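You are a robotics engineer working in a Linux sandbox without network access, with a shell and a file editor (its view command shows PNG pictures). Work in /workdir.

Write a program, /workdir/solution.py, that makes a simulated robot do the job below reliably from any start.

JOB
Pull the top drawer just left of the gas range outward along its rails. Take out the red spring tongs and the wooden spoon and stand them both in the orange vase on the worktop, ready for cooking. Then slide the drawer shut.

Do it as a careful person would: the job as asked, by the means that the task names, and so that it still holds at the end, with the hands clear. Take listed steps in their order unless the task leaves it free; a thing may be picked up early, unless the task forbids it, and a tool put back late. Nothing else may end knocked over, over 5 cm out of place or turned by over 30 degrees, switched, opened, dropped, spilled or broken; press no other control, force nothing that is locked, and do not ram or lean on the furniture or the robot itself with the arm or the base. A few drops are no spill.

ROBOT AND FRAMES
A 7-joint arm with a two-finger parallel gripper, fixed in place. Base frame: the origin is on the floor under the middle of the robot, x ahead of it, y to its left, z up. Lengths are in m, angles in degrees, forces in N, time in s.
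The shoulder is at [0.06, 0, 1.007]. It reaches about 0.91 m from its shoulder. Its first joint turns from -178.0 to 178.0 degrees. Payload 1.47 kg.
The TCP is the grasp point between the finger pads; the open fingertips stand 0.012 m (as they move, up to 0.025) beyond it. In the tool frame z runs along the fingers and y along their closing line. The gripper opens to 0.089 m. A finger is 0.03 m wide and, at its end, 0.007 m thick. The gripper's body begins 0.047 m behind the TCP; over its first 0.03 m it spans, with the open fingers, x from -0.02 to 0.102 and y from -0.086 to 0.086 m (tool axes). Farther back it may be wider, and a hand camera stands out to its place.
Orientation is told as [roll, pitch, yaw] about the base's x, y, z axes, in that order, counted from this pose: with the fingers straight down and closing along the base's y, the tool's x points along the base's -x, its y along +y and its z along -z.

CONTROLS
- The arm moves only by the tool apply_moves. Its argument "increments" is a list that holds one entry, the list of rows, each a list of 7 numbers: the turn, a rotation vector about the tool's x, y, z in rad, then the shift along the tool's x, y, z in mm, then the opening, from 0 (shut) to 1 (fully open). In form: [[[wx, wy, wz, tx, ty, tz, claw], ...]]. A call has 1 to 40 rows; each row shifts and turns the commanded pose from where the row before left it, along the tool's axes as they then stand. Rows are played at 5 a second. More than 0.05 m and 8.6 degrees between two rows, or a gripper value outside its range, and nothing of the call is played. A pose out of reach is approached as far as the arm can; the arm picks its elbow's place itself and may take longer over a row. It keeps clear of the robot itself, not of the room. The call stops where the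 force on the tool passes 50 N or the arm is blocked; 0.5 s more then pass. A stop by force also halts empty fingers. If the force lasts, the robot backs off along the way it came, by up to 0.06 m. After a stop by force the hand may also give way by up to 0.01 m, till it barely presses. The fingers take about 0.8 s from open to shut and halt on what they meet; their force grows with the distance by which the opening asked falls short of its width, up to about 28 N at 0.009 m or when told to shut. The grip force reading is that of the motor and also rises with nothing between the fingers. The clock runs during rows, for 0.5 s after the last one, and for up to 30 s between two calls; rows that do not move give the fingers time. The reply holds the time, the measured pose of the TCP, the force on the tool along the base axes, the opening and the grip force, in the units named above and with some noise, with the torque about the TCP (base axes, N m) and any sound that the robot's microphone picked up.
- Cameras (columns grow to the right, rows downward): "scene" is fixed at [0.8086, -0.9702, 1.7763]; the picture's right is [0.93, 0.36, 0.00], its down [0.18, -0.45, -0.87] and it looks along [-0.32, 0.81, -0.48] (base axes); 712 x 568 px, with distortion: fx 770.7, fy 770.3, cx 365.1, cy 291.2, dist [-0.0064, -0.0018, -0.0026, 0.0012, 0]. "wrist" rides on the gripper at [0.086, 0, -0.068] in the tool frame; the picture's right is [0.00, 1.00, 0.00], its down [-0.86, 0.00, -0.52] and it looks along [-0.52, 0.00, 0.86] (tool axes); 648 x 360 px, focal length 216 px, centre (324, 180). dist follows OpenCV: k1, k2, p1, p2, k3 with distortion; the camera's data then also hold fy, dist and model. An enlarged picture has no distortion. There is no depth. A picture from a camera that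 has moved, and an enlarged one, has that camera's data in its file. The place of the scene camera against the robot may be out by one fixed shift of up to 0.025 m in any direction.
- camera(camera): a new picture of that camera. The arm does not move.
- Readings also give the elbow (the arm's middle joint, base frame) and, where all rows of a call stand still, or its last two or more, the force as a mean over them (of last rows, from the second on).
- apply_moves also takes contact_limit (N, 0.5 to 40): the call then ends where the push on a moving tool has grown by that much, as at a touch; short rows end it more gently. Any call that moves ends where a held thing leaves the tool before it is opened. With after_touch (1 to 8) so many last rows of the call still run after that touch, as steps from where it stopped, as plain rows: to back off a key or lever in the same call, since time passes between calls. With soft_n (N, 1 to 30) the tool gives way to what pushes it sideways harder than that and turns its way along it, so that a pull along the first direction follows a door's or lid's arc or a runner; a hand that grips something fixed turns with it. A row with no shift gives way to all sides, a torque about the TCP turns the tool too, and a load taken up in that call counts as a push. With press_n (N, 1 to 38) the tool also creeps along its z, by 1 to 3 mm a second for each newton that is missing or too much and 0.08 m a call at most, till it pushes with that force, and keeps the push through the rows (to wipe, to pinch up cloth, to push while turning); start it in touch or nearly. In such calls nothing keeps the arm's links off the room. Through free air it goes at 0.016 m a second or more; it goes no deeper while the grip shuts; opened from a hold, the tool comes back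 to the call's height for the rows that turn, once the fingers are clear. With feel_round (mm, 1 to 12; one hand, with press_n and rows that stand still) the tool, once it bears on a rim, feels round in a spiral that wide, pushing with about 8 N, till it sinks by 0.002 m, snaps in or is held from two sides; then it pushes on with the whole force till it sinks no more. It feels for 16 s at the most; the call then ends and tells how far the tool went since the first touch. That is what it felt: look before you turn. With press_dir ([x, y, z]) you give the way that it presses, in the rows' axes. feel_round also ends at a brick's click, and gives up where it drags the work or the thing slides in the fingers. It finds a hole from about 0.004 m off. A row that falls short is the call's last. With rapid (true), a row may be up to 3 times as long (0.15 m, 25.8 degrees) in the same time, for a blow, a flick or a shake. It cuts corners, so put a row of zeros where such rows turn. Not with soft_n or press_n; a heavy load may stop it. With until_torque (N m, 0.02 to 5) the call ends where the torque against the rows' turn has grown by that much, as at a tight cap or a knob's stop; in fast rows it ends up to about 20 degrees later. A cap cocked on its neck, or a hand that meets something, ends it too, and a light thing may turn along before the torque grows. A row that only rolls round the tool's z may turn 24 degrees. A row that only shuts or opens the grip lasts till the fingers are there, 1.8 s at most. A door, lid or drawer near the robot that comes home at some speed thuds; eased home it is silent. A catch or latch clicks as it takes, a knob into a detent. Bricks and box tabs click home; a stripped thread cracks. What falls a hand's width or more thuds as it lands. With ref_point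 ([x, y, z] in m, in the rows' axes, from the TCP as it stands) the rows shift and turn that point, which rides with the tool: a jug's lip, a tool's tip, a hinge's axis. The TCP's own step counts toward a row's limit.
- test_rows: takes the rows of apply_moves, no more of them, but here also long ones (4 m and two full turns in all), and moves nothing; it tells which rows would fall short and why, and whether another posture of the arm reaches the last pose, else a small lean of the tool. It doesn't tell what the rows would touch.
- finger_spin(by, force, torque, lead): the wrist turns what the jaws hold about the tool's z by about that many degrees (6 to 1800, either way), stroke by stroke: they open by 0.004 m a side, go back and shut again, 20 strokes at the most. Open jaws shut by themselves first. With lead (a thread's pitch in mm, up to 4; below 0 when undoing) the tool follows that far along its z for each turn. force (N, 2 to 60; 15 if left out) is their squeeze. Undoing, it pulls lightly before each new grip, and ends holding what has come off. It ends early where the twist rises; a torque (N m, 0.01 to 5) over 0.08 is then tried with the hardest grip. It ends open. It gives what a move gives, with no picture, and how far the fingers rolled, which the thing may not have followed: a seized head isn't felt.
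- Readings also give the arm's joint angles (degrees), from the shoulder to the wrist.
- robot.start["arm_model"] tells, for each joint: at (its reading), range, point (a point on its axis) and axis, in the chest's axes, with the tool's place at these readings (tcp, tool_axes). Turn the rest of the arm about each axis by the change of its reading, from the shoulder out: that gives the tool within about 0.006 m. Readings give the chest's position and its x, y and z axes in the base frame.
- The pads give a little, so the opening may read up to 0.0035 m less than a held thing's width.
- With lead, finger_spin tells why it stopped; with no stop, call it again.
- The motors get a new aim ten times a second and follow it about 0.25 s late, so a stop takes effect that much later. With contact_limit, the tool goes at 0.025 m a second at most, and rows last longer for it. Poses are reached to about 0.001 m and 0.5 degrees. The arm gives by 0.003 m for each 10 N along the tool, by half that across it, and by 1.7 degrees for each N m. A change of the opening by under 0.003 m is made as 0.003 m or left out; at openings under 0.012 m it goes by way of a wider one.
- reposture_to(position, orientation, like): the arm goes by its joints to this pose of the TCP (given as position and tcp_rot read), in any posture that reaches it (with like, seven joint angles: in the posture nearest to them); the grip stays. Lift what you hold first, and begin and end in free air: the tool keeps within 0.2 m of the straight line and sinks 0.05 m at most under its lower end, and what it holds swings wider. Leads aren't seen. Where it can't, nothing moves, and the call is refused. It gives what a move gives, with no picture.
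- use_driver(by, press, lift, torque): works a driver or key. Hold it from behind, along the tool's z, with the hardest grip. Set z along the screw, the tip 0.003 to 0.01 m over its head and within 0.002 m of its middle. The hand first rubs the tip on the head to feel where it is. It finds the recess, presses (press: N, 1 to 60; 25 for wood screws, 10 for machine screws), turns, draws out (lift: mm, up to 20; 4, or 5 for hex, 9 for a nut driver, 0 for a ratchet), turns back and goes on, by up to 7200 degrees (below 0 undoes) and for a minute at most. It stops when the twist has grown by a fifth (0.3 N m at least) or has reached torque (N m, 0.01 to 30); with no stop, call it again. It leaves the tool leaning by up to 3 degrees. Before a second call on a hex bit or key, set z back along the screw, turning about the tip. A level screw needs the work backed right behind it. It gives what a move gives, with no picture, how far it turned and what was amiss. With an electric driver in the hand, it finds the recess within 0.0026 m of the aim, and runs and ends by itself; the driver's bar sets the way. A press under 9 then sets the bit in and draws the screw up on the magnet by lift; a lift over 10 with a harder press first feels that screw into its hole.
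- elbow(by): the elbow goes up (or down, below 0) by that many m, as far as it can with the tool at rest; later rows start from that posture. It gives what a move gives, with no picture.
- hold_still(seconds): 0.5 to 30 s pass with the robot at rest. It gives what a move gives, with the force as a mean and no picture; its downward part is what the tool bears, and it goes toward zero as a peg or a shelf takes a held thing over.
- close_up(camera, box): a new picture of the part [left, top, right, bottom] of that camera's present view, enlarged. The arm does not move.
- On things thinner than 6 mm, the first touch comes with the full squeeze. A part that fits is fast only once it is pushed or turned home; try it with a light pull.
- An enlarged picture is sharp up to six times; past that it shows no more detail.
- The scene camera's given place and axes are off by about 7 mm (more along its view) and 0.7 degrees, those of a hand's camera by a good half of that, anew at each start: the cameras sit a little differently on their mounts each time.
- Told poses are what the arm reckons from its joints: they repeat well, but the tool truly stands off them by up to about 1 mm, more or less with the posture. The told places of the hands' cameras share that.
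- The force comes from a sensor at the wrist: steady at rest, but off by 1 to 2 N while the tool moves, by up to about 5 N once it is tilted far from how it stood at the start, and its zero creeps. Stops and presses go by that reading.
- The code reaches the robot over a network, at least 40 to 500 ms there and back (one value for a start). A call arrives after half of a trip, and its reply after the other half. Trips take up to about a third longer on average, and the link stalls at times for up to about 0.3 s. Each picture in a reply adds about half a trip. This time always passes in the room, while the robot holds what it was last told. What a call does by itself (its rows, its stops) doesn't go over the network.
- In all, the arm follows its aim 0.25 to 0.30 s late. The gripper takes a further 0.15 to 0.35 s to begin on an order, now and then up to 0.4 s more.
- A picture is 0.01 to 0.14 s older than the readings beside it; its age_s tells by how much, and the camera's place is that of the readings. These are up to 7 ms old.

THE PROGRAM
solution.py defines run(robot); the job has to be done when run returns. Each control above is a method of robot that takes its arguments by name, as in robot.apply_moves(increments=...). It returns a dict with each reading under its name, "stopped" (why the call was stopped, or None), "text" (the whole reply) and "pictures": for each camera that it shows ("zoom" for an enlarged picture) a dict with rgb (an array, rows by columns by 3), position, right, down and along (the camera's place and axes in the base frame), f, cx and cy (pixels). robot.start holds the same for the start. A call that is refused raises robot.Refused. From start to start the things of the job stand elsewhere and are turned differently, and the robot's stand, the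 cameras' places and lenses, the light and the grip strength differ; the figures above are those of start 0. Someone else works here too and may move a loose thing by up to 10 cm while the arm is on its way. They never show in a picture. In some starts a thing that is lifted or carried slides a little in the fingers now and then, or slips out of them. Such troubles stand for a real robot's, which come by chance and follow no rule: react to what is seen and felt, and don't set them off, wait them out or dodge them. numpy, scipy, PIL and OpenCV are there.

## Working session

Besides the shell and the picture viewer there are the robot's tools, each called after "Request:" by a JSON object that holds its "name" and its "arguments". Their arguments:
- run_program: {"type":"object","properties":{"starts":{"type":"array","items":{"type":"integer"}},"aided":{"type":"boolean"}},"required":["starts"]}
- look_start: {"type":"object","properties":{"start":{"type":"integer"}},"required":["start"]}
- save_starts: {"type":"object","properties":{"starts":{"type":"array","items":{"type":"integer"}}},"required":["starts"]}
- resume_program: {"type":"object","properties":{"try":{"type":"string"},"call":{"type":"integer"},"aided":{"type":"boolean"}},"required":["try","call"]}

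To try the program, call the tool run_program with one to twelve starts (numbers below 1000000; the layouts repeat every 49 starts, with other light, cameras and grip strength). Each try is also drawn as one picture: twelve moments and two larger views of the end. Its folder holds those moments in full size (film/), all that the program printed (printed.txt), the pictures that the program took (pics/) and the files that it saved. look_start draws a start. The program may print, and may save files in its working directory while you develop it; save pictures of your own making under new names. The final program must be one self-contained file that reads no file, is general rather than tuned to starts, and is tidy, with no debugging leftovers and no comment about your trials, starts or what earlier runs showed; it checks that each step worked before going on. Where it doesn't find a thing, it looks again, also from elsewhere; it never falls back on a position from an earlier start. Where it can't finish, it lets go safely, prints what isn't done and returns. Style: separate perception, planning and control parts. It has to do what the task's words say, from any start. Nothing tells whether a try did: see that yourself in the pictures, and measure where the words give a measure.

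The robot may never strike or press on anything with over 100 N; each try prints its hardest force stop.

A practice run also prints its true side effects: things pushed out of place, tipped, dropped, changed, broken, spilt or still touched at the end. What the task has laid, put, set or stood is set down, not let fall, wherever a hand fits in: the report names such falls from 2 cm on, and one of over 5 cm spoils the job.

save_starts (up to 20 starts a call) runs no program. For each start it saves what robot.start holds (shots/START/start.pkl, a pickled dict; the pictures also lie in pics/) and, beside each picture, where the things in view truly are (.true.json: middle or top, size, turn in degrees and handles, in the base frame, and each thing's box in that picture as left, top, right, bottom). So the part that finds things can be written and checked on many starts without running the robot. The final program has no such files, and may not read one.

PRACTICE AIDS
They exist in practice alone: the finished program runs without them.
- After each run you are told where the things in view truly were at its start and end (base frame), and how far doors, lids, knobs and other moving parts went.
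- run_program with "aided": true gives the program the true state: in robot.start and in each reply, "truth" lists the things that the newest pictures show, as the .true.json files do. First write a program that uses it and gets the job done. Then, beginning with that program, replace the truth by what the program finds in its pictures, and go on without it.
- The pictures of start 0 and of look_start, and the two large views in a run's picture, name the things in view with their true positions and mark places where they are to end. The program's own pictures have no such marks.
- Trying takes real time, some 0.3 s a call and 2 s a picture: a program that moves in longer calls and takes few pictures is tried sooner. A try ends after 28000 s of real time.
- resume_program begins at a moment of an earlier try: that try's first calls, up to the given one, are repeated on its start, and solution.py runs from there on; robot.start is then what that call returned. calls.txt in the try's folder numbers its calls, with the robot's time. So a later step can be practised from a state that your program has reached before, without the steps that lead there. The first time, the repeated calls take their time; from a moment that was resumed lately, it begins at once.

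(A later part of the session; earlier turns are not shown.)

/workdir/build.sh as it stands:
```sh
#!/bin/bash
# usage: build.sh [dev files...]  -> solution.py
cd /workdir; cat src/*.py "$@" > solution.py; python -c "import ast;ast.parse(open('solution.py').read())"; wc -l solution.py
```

```bash
cd /workdir; cat src/70_job.py
```

```text
# ======================================================================
# Control: the job
# ======================================================================

class Job:
    """The steps of the job, each with its checks and its way of recovering."""

    def __init__(self, robot):
        self.hand = Hand(robot)
        self.cameras = Cameras(robot, self.hand)
        self.home = self.hand.q
        self.kitchen = self.motion = None

    # ------------------------------------------------------------------ moving about

    def insist(self, went_well, complaint=None):
        if not went_well:
            raise Mishap(complaint or self.hand.stopped)

    def go_to(self, posture):
        way = self.motion.route(self.hand.q, posture, hand_shape(self.hand.width))
        self.insist(way, "there is no clear way")
        self.insist(self.hand.swing(way))

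    def rest_of(self, way):
        """The poses of a way that are still ahead of the tool."""
        p, R = stacked(way)
        here = self.hand.pose
        nearest = int(np.argmin(np.linalg.norm(p - here.p, axis=1) + 0.07 * np.linalg.norm(R - here.R, axis=(1, 2))))
        return way[min(nearest + 1, len(way) - 1):]

    def finish_way(self, way):
        """Goes on to the end of a way, whatever stopped the hand before."""
        return any(self.hand.glide(self.rest_of(way), step=0.02) for _ in range(2))

    def tour(self, lookouts):
        """Takes the hand camera to each of the lookouts that it can reach, pausing there."""
        for eyes, points in lookouts:
            eyes, points = self.kitchen.frame.to_base(eyes), self.kitchen.frame.to_base(points)
            way = plan_view(self.motion, self.hand.q, eyes, points, self.hand.width, not self.cameras.calibrated)
            if way and self.hand.swing(way):
                yield

    def withdraw(self):
        """Takes the hand back to where it started, clear of everything."""
        try:
            self.go_to(self.home)
        except Mishap as mishap:
            print("The arm stays where it is:", mishap)

    # ------------------------------------------------------------------ finding things

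    def survey(self):
        """Finds the furniture and the vase: roughly from afar, then exactly from over the worktop's corner."""
        for angle in np.radians([0, -35, 35]):
            if angle:
                self.hand.swing([self.hand.q, self.home + angle * np.eye(7)[0]])
            views = [self.cameras.scene(), self.cameras.wrist()]
            vase = next((vase for vase in map(find_vase, views) if vase is not None), None)
            if vase is not None:
                self.kitchen = Kitchen(find_kitchen(views, vase)[0], vase, doubt=0.05)
                self.motion = Motion(self.hand.arm, self.kitchen, views[0].camera.p)
                if self.measure_kitchen():
                    return self.align_scene_camera(views[0])
                self.withdraw()
        raise Trouble("the worktop with the vase was not found")

    def align_scene_camera(self, earlier):
        """Measures the scene camera's offset by the vase; an earlier, freer view counts if the vase has stayed put."""
        (offset, match), (old_offset, old_match) = (scene_camera_offset(view, self.kitchen.vase)
                                                    for view in (self.cameras.scene(), earlier))
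        stayed = match < 0.5 or np.linalg.norm(offset - old_offset) < 0.012
        self.cameras.scene_offset = old_offset if stayed and old_match > match else offset

    def measure_kitchen(self):
        """Measures the places of the furniture and of the vase; False if either did not show."""
        kitchen, vases, edges_seen = self.kitchen, [], False
        self.hand.set_width(FULL_OPENING)
        for _ in self.tour(lookout for lookout in finger_lookouts() if not self.cameras.calibrated):
            self.cameras.wrist()
        for _ in self.tour(corner_lookouts(kitchen)):
            rough = not self.cameras.calibrated
            view = self.cameras.wrist()
            vase, match = fit_vase(view, kitchen.vase, 0.1)
            if match > 0.5:
                vases = [other for other in vases if not rough and np.linalg.norm(other - vase) < 0.012] + [vase]
                kitchen.vase = np.mean(vases, 0)
            view.cover_vase(kitchen.vase)
            place, clarity = fit_kitchen(view, kitchen.place, 0.06)
            if clarity.min() > 0.4:
                kitchen.move_to(place)
                kitchen.doubt, edges_seen = 0.0, True
                if len(vases) > 1 and kitchen.frame.to_local(view.camera.p)[0] > 0.025:
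                    break
        return bool(vases) and edges_seen

    def track_vase(self, view):
        """Follows the vase in a picture; tells how far it has moved, or None if it does not show."""
        vase, match = fit_vase(view, self.kitchen.vase, 0.01)
        if match < 0.5:
            vase, match = fit_vase(view, self.kitchen.vase, 0.12)
        if match < 0.5:
            return None
        moved = np.linalg.norm(vase - self.kitchen.vase)
        if moved > (0.004 if match > 0.85 else 0.015):
            self.kitchen.move_vase(vase)
        return moved

    def look_over(self, support, wanted, closely):
        """Notes what lies in the drawer or on the worktop, looking from more places while something is missing.

        Looking closely, it also measures whether the wanted utensil has come to lie with one end on something.
        """
        kitchen = self.kitchen
        before = {name: thing for name, thing in kitchen.lying.items() if thing.support == support}
        elsewhere = (set(kitchen.lying) - set(before) - {wanted.name}) | set(kitchen.standing)
        if support == "floor":
            kinds, lookouts = (TONGS, SPOON, TURNER), drawer_lookouts(kitchen)
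        else:
            kinds, lookouts = (TONGS, SPOON), worktop_lookouts(kitchen, before.get(wanted.name))
        kinds = [kind for kind in kinds if kind.name not in elsewhere]
        needed = {kind.name for kind in kinds if support == "floor" or kind is wanted}
        views, found, tour = [], {}, self.tour(lookouts)
        for _ in tour:
            views.append(self.cameras.wrist())
            if support == "floor":
                kitchen.pull = measure_pull(views[-1], kitchen, 0.03) or kitchen.pull
            views[-1].cover_kitchen(kitchen)
            found.update(find_each(kinds, views, partial(find_lying, kitchen=kitchen, support=support)))
            if needed <= set(found) or (wanted.name in found and len(views) > 1):
                break
        if closely and wanted.name in found:
            more = [self.cameras.scene(kitchen.vase)] + [self.cameras.wrist() for _ in islice(tour, 1)]
            for view in more:
                view.cover_kitchen(kitchen)
            found[wanted.name] = fit_propped(views + more, found[wanted.name])
        if wanted.name in before:
            del kitchen.lying[wanted.name]
        kitchen.lying.update(found)
        return found.get(wanted.name)

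    def find(self, kind, closely):
        """The utensil as it lies now, or None if it stands in the vase; looked for first where it was last."""
        self.track_vase(self.cameras.scene(self.kitchen.vase))
        self.hand.set_width(FULL_OPENING)
        last = self.kitchen.lying.get(kind.name)
        for support in ("worktop", "floor") if last and last.support == "worktop" else ("floor", "worktop"):
            thing = self.look_over(support, kind, closely)
            if thing:
                return thing
        if not self.check_vase(kind):
            raise Trouble(f"the {kind.name} cannot be found")
        return None

    def check_vase(self, wanted):
        """Notes how the utensils stand in the vase, and forgets any that is not there; True if the wanted one is."""
        kitchen, found = self.kitchen, {}
        kinds = [kind for kind in (TONGS, SPOON) if kind.name in kitchen.standing or kind is wanted]
        self.hand.set_width(FULL_OPENING)
        views = []
        for _ in self.tour(vase_lookouts(kitchen, self.hand.arm.shoulder)):
            pair = [self.cameras.scene(kitchen.vase), self.cameras.wrist()]
            if self.track_vase(pair[0]) is None:
                self.track_vase(pair[1])
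            for view in pair:
                view.cover_vase(kitchen.vase)
            views += pair
            found = find_each(kinds, views, partial(find_standing, vase=kitchen.vase))
            if len(found) == len(kinds):
                break
        if views:
            kitchen.standing = found
        return wanted.name in kitchen.standing

    # ------------------------------------------------------------------ the drawer

    def open_drawer(self):
        self.slide_drawer(min(DRAWER_TRAVEL - 0.01, widest_pull(self.kitchen, 0.004)))
        if self.kitchen.pull < 0.08:
            raise Trouble("the drawer would not open")

    def shut_drawer(self):
        self.slide_drawer(0.0)
        if self.kitchen.pull > 0:
            raise Trouble("the drawer would not shut")

    def slide_drawer(self, goal):
        """Slides the drawer to the goal by its handle, or by its front board where the handle is out of reach."""
        failed = []
        for _ in range(7):
            if abs(self.kitchen.pull - goal) <= (0.015 if goal else 0):
                return
            plan = next_slide(self.motion, self.hand.q, goal, failed)
            try:
                self.insist(plan, "no grip is within reach")
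                self.slide_once(plan)
            except Mishap as mishap:
                print("The drawer:", mishap)
                failed = failed + [plan.grip.R] if plan else []
                self.find_drawer()

    def find_drawer(self):
        """Measures anew where the drawer's front stands."""
        kitchen = self.kitchen
        if kitchen.pull < 0.01:
            self.measure_kitchen()
            return
        for _ in self.tour(drawer_lookouts(kitchen)):
            pull = measure_pull(self.cameras.wrist(), kitchen, 0.1)
            if pull:
                kitchen.pull = pull
                return

    def slide_once(self, plan):
        kitchen, hand = self.kitchen, self.hand
        hand.set_width(plan.opening)
        self.go_to(plan.posture)
        try:
            self.insist(hand.glide([plan.grip.backed(0.03)], step=0.02) and hand.glide([plan.grip], contact_limit=8))
            hand.set_width(0)
            self.insist(0.007 < hand.width < plan.opening - 0.012, "it is not between the fingers")
            start, gripped = kitchen.pull, hand.pose
            lag = 0.004 * np.sign(plan.goal - start)
            slid = hand.glide([gripped.shifted((start - (plan.goal or 0.02) - lag) * kitchen.u)], step=0.016)
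            home = slid and plan.goal == 0 and self.press_home()
            kitchen.pull = max(start + (gripped.p - hand.pose.p) @ kitchen.u - lag, 0.001)
            if home and kitchen.pull < 0.015:
                kitchen.pull = 0.0
        finally:
            hand.set_width(plan.opening)
            hand.glide([hand.pose.backed(0.07)])

    def press_home(self):
        """Eases the drawer in till it stops; True once a harder push takes it no farther."""
        hand = self.hand
        for attempt, force in enumerate((10, 16, 24, 32)):
            before = hand.pose.p
            stopped = not hand.shift(0.035 * self.kitchen.u, step=0.004, contact_limit=force)
            if attempt and stopped and (hand.pose.p - before) @ self.kitchen.u < 0.003:
                return True
        return False

    # ------------------------------------------------------------------ the utensils

    def bring_to_vase(self, kind):
        """Moves the utensil, by as many grips as that takes, till it is seen standing in the vase."""
        planner, unplanned, upset = UtensilPlanner(self.motion, kind), 0, False
        for _ in range(12):
            thing = self.find(kind, upset)
            if not thing:
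                return
            move = planner.next_move(self.hand.q, thing)
            if not move:
                unplanned += 1
                if unplanned == 3:
                    raise Trouble(f"no grip on the {kind.name} is within reach")
                if unplanned == 1:
                    planner.widen()
                continue
            try:
                self.carry_out(thing, move)
                upset = False
            except Mishap as mishap:
                print(f"The {kind.name}: {mishap}")
                upset = True
                planner.shun(move.grip)
                if self.hand.holding:
                    self.set_aside(thing, move.grip)
            if kind.name in self.kitchen.standing:
                return
        raise Trouble(f"the {kind.name} would not go into the vase")

    def carry_out(self, thing, move):
        self.take(thing, move)
        if not move.carry:
            return self.drag(move)
        self.lift(thing, move)
        if move.laid:
            return self.lay(move)
        self.stand(thing.kind, move)
        self.insist(self.check_vase(thing.kind), "it does not stand in the vase")

    def take(self, thing, move):
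        """Goes down to the utensil till the fingertips touch what it lies on, and closes the jaws."""
        hand, grip, way = self.hand, move.grip, move.pick.way_in
        hand.set_width(grip.opening)
        self.go_to(move.pick.first)
        self.insist(self.motion.can_follow(hand.q, way + move.pick.way_out, hand_shape(grip.opening)),
                    "the arm cannot follow the way")
        self.aim(thing, grip)
        above = sum(pose.p[2] > way[-1].p[2] + 0.03 for pose in way)
        try:
            self.insist(hand.glide(way[:above], contact_limit=10))
            aside = self.aim(thing, grip)
            down = [pose.shifted(aside) for pose in way[above - 1:]]
            hand.glide([*down, down[-1].shifted(-0.005 * UP)], contact_limit=3)
            self.insist(hand.pose.p[2] < down[-1].p[2] + 0.005, "the fingers met something on their way down")
            hand.shift(0.0006 * UP)
            hand.set_width(0)
            self.check_hold(grip)
        except Mishap:
            hand.set_width(grip.opening)
            self.finish_way(way[::-1])
            raise
        del self.kitchen.lying[thing.kind.name]

    def aim(self, thing, grip):
        """Checks that the utensil still lies where it was seen, and tells the shift that centres the jaws on it."""
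        view, tongs = self.cameras.wrist(), self.kitchen.lying.get(TONGS.name)
        view.cover_kitchen(self.kitchen)
        if tongs and thing.kind is not TONGS:
            view.cover_tongs(tongs.pose)
        place = np.array([np.clip(grip.tool.p[0], 0, thing.kind.length), 0, 0])
        sighting = fit_lying(Matcher(thing.kind, [view]), thing, 0.008, place[0])
        if sighting.shown < 16:
            return np.zeros(3)
        along, across, _ = thing.pose.to_local(sighting.pose.to_base(place)) - place
        turned = np.linalg.norm(turn_between(thing.pose.R, sighting.pose.R))
        self.insist(sighting.sure and abs(along) < 0.018 and abs(across) < 0.008 and turned < 0.07,
                    "it does not lie where it was seen")
        aside = across * thing.pose.R[:, 1]
        return aside if grip_gap(self.motion, Thing(thing.kind, thing.pose.shifted(aside)), grip) > 0.002 else aside / 3

    def check_hold(self, grip):
        self.insist(0.4 * grip.width < self.hand.width < 1.3 * grip.width + 0.004, "it is not between the fingers")

    def let_go(self, grip, laid, way_out):
        self.hand.set_width(grip.opening)
        self.finish_way(way_out)
        self.kitchen.lying[laid.kind.name] = laid

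    def drag(self, move):
        self.hand.glide([pose.shifted(0.002 * UP) for pose in move.pick.way_out[1:]], contact_limit=8)
        self.let_go(move.grip, move.laid, move.pick.way_out + move.put.way_out)

    def lift(self, thing, move):
        """Lifts the utensil into free air; if it is caught on the way, puts it back."""
        hand, way = self.hand, move.pick.way_out
        if hand.glide(way[1:], contact_limit=10):
            return self.check_hold(move.grip)
        reason = hand.stopped
        hand.rest(0.5)
        if hand.holding:
            hand.glide(self.rest_of(way[::-1]), contact_limit=6)
            self.let_go(move.grip, thing, move.pick.way_in[::-1])
        else:
            self.finish_way(way)
        raise Mishap(reason)

    def carry(self, move):
        self.insist(self.hand.swing([self.hand.q, *move.carry[1:]]))
        self.insist(self.hand.holding, "it is not between the fingers")

    def lay(self, move):
        hand, way = self.hand, move.put.way_in
        self.carry(move)
        self.insist(self.motion.can_follow(hand.q, way, hand_shape(move.grip.width)), "the arm cannot follow the way")
        if hand.glide(way[:-2], step=0.02, contact_limit=8):
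            hand.glide([*way[-2:], way[-1].shifted(-0.008 * UP)], contact_limit=5)
        if hand.holding and hand.pose.p[2] > way[-1].p[2] + 0.015:
            self.finish_way(way[::-1])
            raise Mishap("something is in the way of laying it down")
        self.let_go(move.grip, move.laid, move.put.way_out)

    def held_now(self, kind, grip, scene):
        """The grip with the utensil's pose in it as the cameras show that."""
        tool, views = self.hand.pose, [scene, self.cameras.wrist()]
        for view in views:
            view.cover_kitchen(self.kitchen)
        sighting = fit_held(views, kind, tool, grip.held)
        if not sighting.sure:
            return grip
        held = tool.inverse().carry(sighting.pose)
        return grip._replace(held=held, tool=held.inverse())

    def set_aside(self, thing, grip):
        """Lays a utensil that is still in the hand on the worktop or, failing that, on whatever is under it."""
        for _ in range(3):
            seen = self.held_now(thing.kind, grip, self.cameras.scene(self.kitchen.vase))
            move = lay_held(self.motion, self.hand.q, thing, seen) or lay_held(self.motion, self.hand.q, thing, grip)
            try:
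                self.insist(move, "there is no place to lay it")
                return self.lay(move)
            except Mishap as mishap:
                print(f"The {thing.kind.name}: {mishap}")
                if not self.hand.holding:
                    return
        self.hand.shift(-0.5 * UP, contact_limit=4)
        self.hand.set_width(grip.opening)
        self.hand.glide([self.hand.pose.backed(0.08)], contact_limit=8)

    def stand(self, kind, move):
        """Stands the held utensil in the vase, planning anew after each try that does not reach its floor."""
        gripped, self.kitchen.snags = move.grip, np.zeros((0, 4))
        for attempt in range(6):
            grip, done = self.try_to_stand(kind, move, gripped, 0.016 if attempt < 3 else 0.035)
            if done:
                return
            move = stand_held(self.motion, self.hand.q, kind, grip)
            self.insist(move, "it cannot be stood in the vase as it is held")
        raise Mishap("it does not reach the vase's floor")

    def lower(self, way, axis):
        """Lowers the held utensil along the way till it bears on something, giving way to pushes from the side."""
        hand, free = self.hand, self.hand.torque
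        ahead = [*way, way[-1].shifted(-0.015 * axis)]
        for _ in range(4):
            hand.glide(ahead, contact_limit=3)
            push = np.cross(UP, hand.torque - free)
            if not hand.holding or hand.pose.p[2] < way[-1].p[2] + 0.012 or np.linalg.norm(push) < 0.06:
                return
            aside = 0.004 * unit(push)
            ahead = [pose.shifted(aside) for pose in ahead if pose.p[2] < hand.pose.p[2] - 0.003]
            hand.shift(aside + 0.003 * UP)

    def hover(self, kind, move, gripped):
        """Brings the held utensil over the vase's mouth, steering by how the cameras show both.

        Tells the grip as it was last seen, and the way from beside the vase to its floor, or None if that is not clear.
        """
        hand, kitchen, motion, planned_vase = self.hand, self.kitchen, self.motion, self.kitchen.vase
        grip, way, shape = move.grip, move.put.way_in, hand_shape(move.grip.width)
        moved = self.track_vase(self.cameras.scene(kitchen.vase))
        if (moved or 0) > 0.015 or not motion.can_follow(hand.q, way, shape):
            return grip, None
        for _ in range(3):
            self.insist(hand.glide(self.rest_of(way[:HOVER_STEP + 1]), step=0.02))
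            scene = self.cameras.scene(kitchen.vase)
            self.track_vase(scene)
            grip = self.held_now(kind, gripped, scene)
            way_back = way[HOVER_STEP::-1]
            way = [tool.carry(move.grip.held).shifted(kitchen.vase - planned_vase).carry(grip.held.inverse())
                   for tool in move.put.way_in]
            if not (motion.path_gap(way, shape, ignore=tuple(kitchen.standing)) > 0
                    and motion.path_gap(way, shape) > -NUDGE - 0.002
                    and motion.can_follow(hand.q, way[HOVER_STEP:], shape)):
                self.insist(self.finish_way(way_back))
                return grip, None
            if np.linalg.norm(way[HOVER_STEP].to_base(grip.held.p) - hand.pose.to_base(grip.held.p)) < 0.01:
                break
        return grip, way

    def try_to_stand(self, kind, move, gripped, tolerance):
        """One try at the vase; tells the grip as it was last seen, and whether the utensil was left standing."""
        hand, kitchen = self.hand, self.kitchen
        self.carry(move)
        grip, way = self.hover(kind, move, gripped)
        if not way:
            return grip, False
        self.lower(way[HOVER_STEP:], way[-1].carry(grip.held).R[:, 0])
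        if not hand.holding:
            self.leave_vase(kind, move)
            raise Mishap("it has slipped out at the vase")
        grip = self.held_now(kind, gripped, self.cameras.scene(kitchen.vase))
        standing = hand.pose.carry(grip.held)
        passing = standing.p + standing.R[:, 0] * (VASE_NECK_Z - standing.p[2]) / standing.R[2, 0]
        if standing.p[2] < VASE_FLOOR_Z + tolerance and np.linalg.norm((passing - kitchen.vase)[:2]) < 0.033:
            kitchen.standing[kind.name] = Thing(kind, standing)
            self.leave_vase(kind, move)
            return grip, True
        kitchen.snags = np.vstack([kitchen.snags, [*standing.p, 0.008]])
        self.insist(self.finish_way(way[::-1]))
        return grip, False

    def leave_vase(self, kind, move):
        """Opens the jaws and draws the hand off the utensil, from wherever the lowering has ended.

        The spoon's bowl would catch behind half-open pads, so they open fully as soon as there is room.
        """
        hand, away = self.hand, move.put.way_out
        way = [hand.pose.shifted(pose.p - away[0].p) for pose in away]
        hand.set_width(move.grip.opening)
        if kind is SPOON:
            hand.glide([room_to_open(self.motion, way)])
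            hand.set_width(FULL_OPENING)
        self.finish_way(way)


def run(robot):
    job, undone = Job(robot), {}

    def attempt(what, step, *arguments):
        try:
            step(*arguments)
            undone.pop(what, None)
        except Trouble as trouble:
            undone[what] = f"{what} ({trouble})"
        return what not in undone

    if attempt("the whole job", job.survey):
        if attempt("opening the drawer and standing the utensils in the vase", job.open_drawer):
            for kind in 2 * (TONGS, SPOON):
                if kind.name not in job.kitchen.standing:
                    attempt(f"standing the {kind.name} in the vase", job.bring_to_vase, kind)
            for kind in (TONGS, SPOON):
                what = f"standing the {kind.name} in the vase"
                if kind.name not in job.kitchen.standing:
                    undone.setdefault(what, what)
        attempt("shutting the drawer", job.shut_drawer)
        job.withdraw()
    print("Not done: " + "; ".join(undone.values()) if undone
          else "Done: the tongs and the spoon stand in the vase, and the drawer is shut.")
```

```bash
cd /workdir; ./build.sh; cp solution.py dev/sol023.py; ls runs/023_start191 | head; grep -v '^#' runs/023_start191/calls.log | cut -c1-170 | head -70
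```

```text
2648 solution.py
calls.log
calls.txt
film
film.png
log.pkl
pics
printed.txt
solution.py
states.pkl
> survey
  #3 apply t2  [0.0806, 0.3101, 1.2759] F [0.1, 0.0, 0.0] T  w 0.0888 q [86, -18, 0, 82, 0, 116, -94]    
  #4 repos t5  [0.3076, 0.5583, 1.1362] F [-0.2, 0.4, 0.0] T  w 0.0888 q [55, 26, -14, 74, 65, 95, -124] dq5   
  #6 repos t7  [0.2632, 0.536, 1.1239] F [0.1, 0.4, -0.2] T  w 0.0888 q [58, 20, -6, 74, 43, 93, -73] dq3   
  #7 repos t9  [0.2455, 0.5127, 1.1305] F [-0.3, 0.0, 0.0] T  w 0.0888 q [64, 14, -5, 75, 23, 92, -24] dq1   
  #8 repos t11  [0.2446, 0.4946, 1.1627] F [-0.2, 0.0, -0.4] T  w 0.0888 q [68, 8, 1, 76, 2, 90, 27] dq0   
  #9 repos t13  [0.2468, 0.4839, 1.2263] F [0.3, -0.3, 0.3] T  w 0.0888 q [75, 3, 3, 76, -19, 88, 77] dq2   
  #11 repos t15  [0.2847, 0.4626, 1.1507] F [0.0, 0.1, -0.1] T  w 0.0888 q [69, -10, -4, 105, -1, 63, 36] dq1   
  #13 repos t17  [0.154, 0.4504, 1.1612] F [0.0, -0.1, 0.0] T  w 0.0888 q [99, -20, -2, 118, -45, 69, 80] dq4   
< survey ('kitchen err', [0, 0], np.float64(0.06), 'vase', [0, -1], 'cal', np.True_, 'cam', [-2, 0, 6, -1], 'scene', [-16, -7, -1])
> slide_once
  #16 apply t20  [0.1542, 0.4506, 1.1612] F [0.1, -0.1, 0.0] T  w 0.036 q [99, -20, -2, 118, -45, 69, 80]    
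  #17 repos t22  [0.2115, 0.3454, 0.9479] F [0.1, 0.2, -0.4] T  w 0.036 q [63, -15, -4, 136, 15, 62, 104] dq2   
  #18 repos t24  [0.3201, 0.3252, 0.8314] F [0.2, 0.6, -0.2] T  w 0.036 q [29, 10, -2, 142, 76, 60, 136] dq1   
  #19 apply t25  [0.3058, 0.3563, 0.8094] F [0.3, 0.3, 0.2] T  w 0.036 q [32, 14, 1, 141, 83, 57, 133]    
  #20 apply t27  [0.2958, 0.3786, 0.7941] F [-0.3, -0.1, -0.2] T [0.04, -0.03, -0.03] w 0.036 q [34, 18, 4, 140, 88, 54, 130]  {'contact_limit': 8}  
  #21 apply t29  [0.2956, 0.3786, 0.794] F [0.2, 0.1, -0.2] T  w 0.0115 q [34, 18, 4, 140, 88, 54, 130]    
  #22 apply t32  [0.2949, 0.1787, 0.797] F [-2.9, 11.7, 6.2] T  w 0.012 q [15, 10, -13, 152, 61, 68, 121]    
  #23 apply t34  [0.2949, 0.1786, 0.7971] F [-0.1, 0.0, -0.3] T  w 0.0355 q [15, 10, -13, 152, 61, 68, 121]    
  #24 apply t35  [0.3206, 0.1187, 0.8332] F [0.3, 0.3, -0.1] T  w 0.0355 q [10, 6, -19, 147, 48, 76, 125]    
< slide_once goal 0.202 pull 0.196
> track_vase
< track_vase (np.float64(0.002), [0, -1])
  #26 apply t37  [0.3206, 0.119, 0.833] F [0.3, 0.1, -0.3] T  w 0.0888 q [10, 6, -19, 147, 48, 76, 125]    
> look_over
  #27 repos t39  [0.3194, 0.2202, 0.9354] F [0.0, 0.5, -0.2] T  w 0.0888 q [29, -17, 5, 139, 12, 67, 115] dq1   
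  #28 repos t40  [0.2663, 0.348, 0.9541] F [0.6, 0.1, 0.2] T  w 0.0888 q [25, -10, 39, 128, -8, 65, 127] dq1   
< look_over ('FOUND', ['floor', False, 'pull 0.196 true 0.196', 'ton [0, -1, -1] tilt0 at [0.2, -0.16, -0.07, -0.1]', 'woo [-3, 0, 0] tilt0 at [-0.09, 0.01, 0.21, 0.01]',
> carry_out ('tongs', 'stand L250 t-0 c-1 r12', 'cost 7.8 0.8')
  #30 apply t57 cpu15 [0.2665, 0.3482, 0.9535] F [0.8, 0.2, 0.2] T  w 0.0243 q [25, -10, 39, 128, -8, 65, 127]    
  #31 repos t59  [0.2793, 0.3439, 0.967] F [0.1, 0.2, -0.3] T  w 0.0243 q [29, -8, 33, 124, -7, 69, 66] dq3   
  #32 repos t61  [0.2936, 0.3372, 0.9767] F [-0.3, 0.0, 0.0] T  w 0.0243 q [31, -6, 28, 121, -7, 73, 6] dq7   
  #33 repos t63  [0.3088, 0.3293, 0.9845] F [0.3, -0.3, -0.1] T  w 0.0243 q [40, -4, 17, 117, -8, 77, -54] dq5   
  #34 repos t65  [0.3237, 0.3198, 0.99] F [0.1, -0.5, -0.1] T  w 0.0243 q [39, -2, 15, 113, -8, 80, -115] dq12   
> aim
< aim [1, 0, 0]
  #36 apply t75  [0.3371, 0.3184, 0.7949] F [0.1, -0.1, -0.3] T [0.01, 0.02, 0.0] w 0.0243 q [36, 12, 13, 133, -7, 42, -101]  {'contact_limit': 10}  
> aim
< aim [1, 0, 0]
  #38 apply t78  [0.3416, 0.324, 0.7595] F [-0.3, -0.2, 0.6] T [0.03, -0.07, 0.0] w 0.0243 q [36, 18, 12, 132, -3, 36, -89]  {'contact_limit': 3} STOP stopped in row 6: t
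  #39 apply t78  [0.3416, 0.3242, 0.7595] F [-0.2, -0.3, 0.2] T  w 0.0243 q [36, 18, 12, 132, -3, 36, -89]    
  #40 apply t80  [0.3415, 0.3245, 0.7606] F [-0.4, -0.1, -0.1] T  w 0.0 q [36, 18, 12, 132, -3, 37, -90]    
  #41 apply t81  [0.3414, 0.3245, 0.7606] F [-0.4, -0.2, -0.1] T  w 0.024 q [36, 18, 12, 132, -3, 37, -90]    
  #42 apply t86  [0.3242, 0.3207, 0.9902] F [-0.2, 0.2, -0.4] T  w 0.024 q [36, -1, 18, 113, -8, 81, -114]    
< carry_out RAISES it is not between the fingers
PRINT The tongs: it is not between the fingers
> track_vase
< track_vase (np.float64(0.003), [0, -1])
  #44 apply t88  [0.3243, 0.3207, 0.9901] F [-0.1, 0.2, -0.2] T  w 0.0883 q [36, -1, 18, 113, -8, 81, -114]    
> look_over
  #45 repos t90  [0.3241, 0.2401, 0.9415] F [0.6, -0.5, 0.4] T  w 0.0883 q [13, -25, 14, 149, 40, 58, -87] dq2   
  #48 repos t95  [0.3207, 0.2625, 0.9371] F [0.0, 0.1, 0.3] T  w 0.0883 q [21, -24, 12, 149, 39, 52, -37] dq0   
  #49 repos t97  [0.315, 0.2857, 0.9336] F [0.3, 0.2, 0.1] T  w 0.0883 q [28, -23, 10, 150, 39, 46, 12] dq0   
  #50 repos t99  [0.3064, 0.3098, 0.9304] F [0.3, 0.1, 0.2] T  w 0.0883 q [36, -22, 8, 151, 38, 39, 61] dq1   
  #51 repos t101  [0.2945, 0.333, 0.9291] F [0.5, -0.5, -0.1] T  w 0.0883 q [44, -21, 5, 152, 37, 33, 110] dq1   
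< look_over ('FOUND', ['floor', 'rise 0', 'pull 0.197 true 0.196', 'woo [3, 0, 3] tilt0 at [-0.09, 0.01, 0.21, 0.01]', 'tur [-3, -3, 5] tilt0 at [-0.12, 0.11, 0.2, 0.11]'
> carry_out ('tongs', 'drag L255 t-0 c-1 r12', 'cost 15.3 15.3')
  #53 apply t116 cpu13 [0.2947, 0.333, 0.9293] F [0.1, -0.3, -0.1] T  w 0.0237 q [44, -21, 5, 152, 37, 33, 110]    
  #54 repos t118  [0.2895, 0.3512, 0.9462] F [0.4, -0.4, 0.0] T  w 0.0237 q [47, -16, 3, 142, 28, 44, 50] dq0   
  #55 repos t120  [0.2951, 0.3535, 0.9608] F [0.2, -0.2, 0.1] T  w 0.0237 q [51, -11, -2, 132, 17, 56, -9] dq2   
  #56 repos t122  [0.3119, 0.3422, 0.9745] F [-0.1, 0.2, 0.1] T  w 0.0237 q [54, -6, -4, 122, 8, 68, -68] dq2   
  #57 repos t124  [0.3383, 0.3206, 0.9938] F [0.1, -0.4, 0.0] T  w 0.0237 q [54, -1, -4, 112, -1, 79, -128] dq1   
> aim
< aim [1, 0, 0]
  #59 apply t133  [0.3381, 0.3175, 0.7945] F [0.0, 0.1, 0.0] T [-0.02, 0.0, 0.0] w 0.0237 q [52, 13, -3, 131, -2, 44, -107]  {'contact_limit': 10}  
> aim
< aim [0, 0, 0]
  #61 apply t136  [0.346, 0.3116, 0.769] F [-0.1, 0.0, 0.1] T [0.0, -0.03, -0.01] w 0.0237 q [54, 18, -5, 130, -2, 43, -87]  {'contact_limit': 3} STOP stopped in row 6: t
  #62 apply t137  [0.3454, 0.3122, 0.7688] F [0.0, 0.1, 0.1] T  w 0.0237 q [54, 18, -5, 129, -2, 43, -87]    
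  #63 apply t142  [0.3377, 0.3205, 0.9947] F [-0.1, 0.3, 0.0] T  w 0.0237 q [48, -1, 1, 112, -1, 79, -128]    
```

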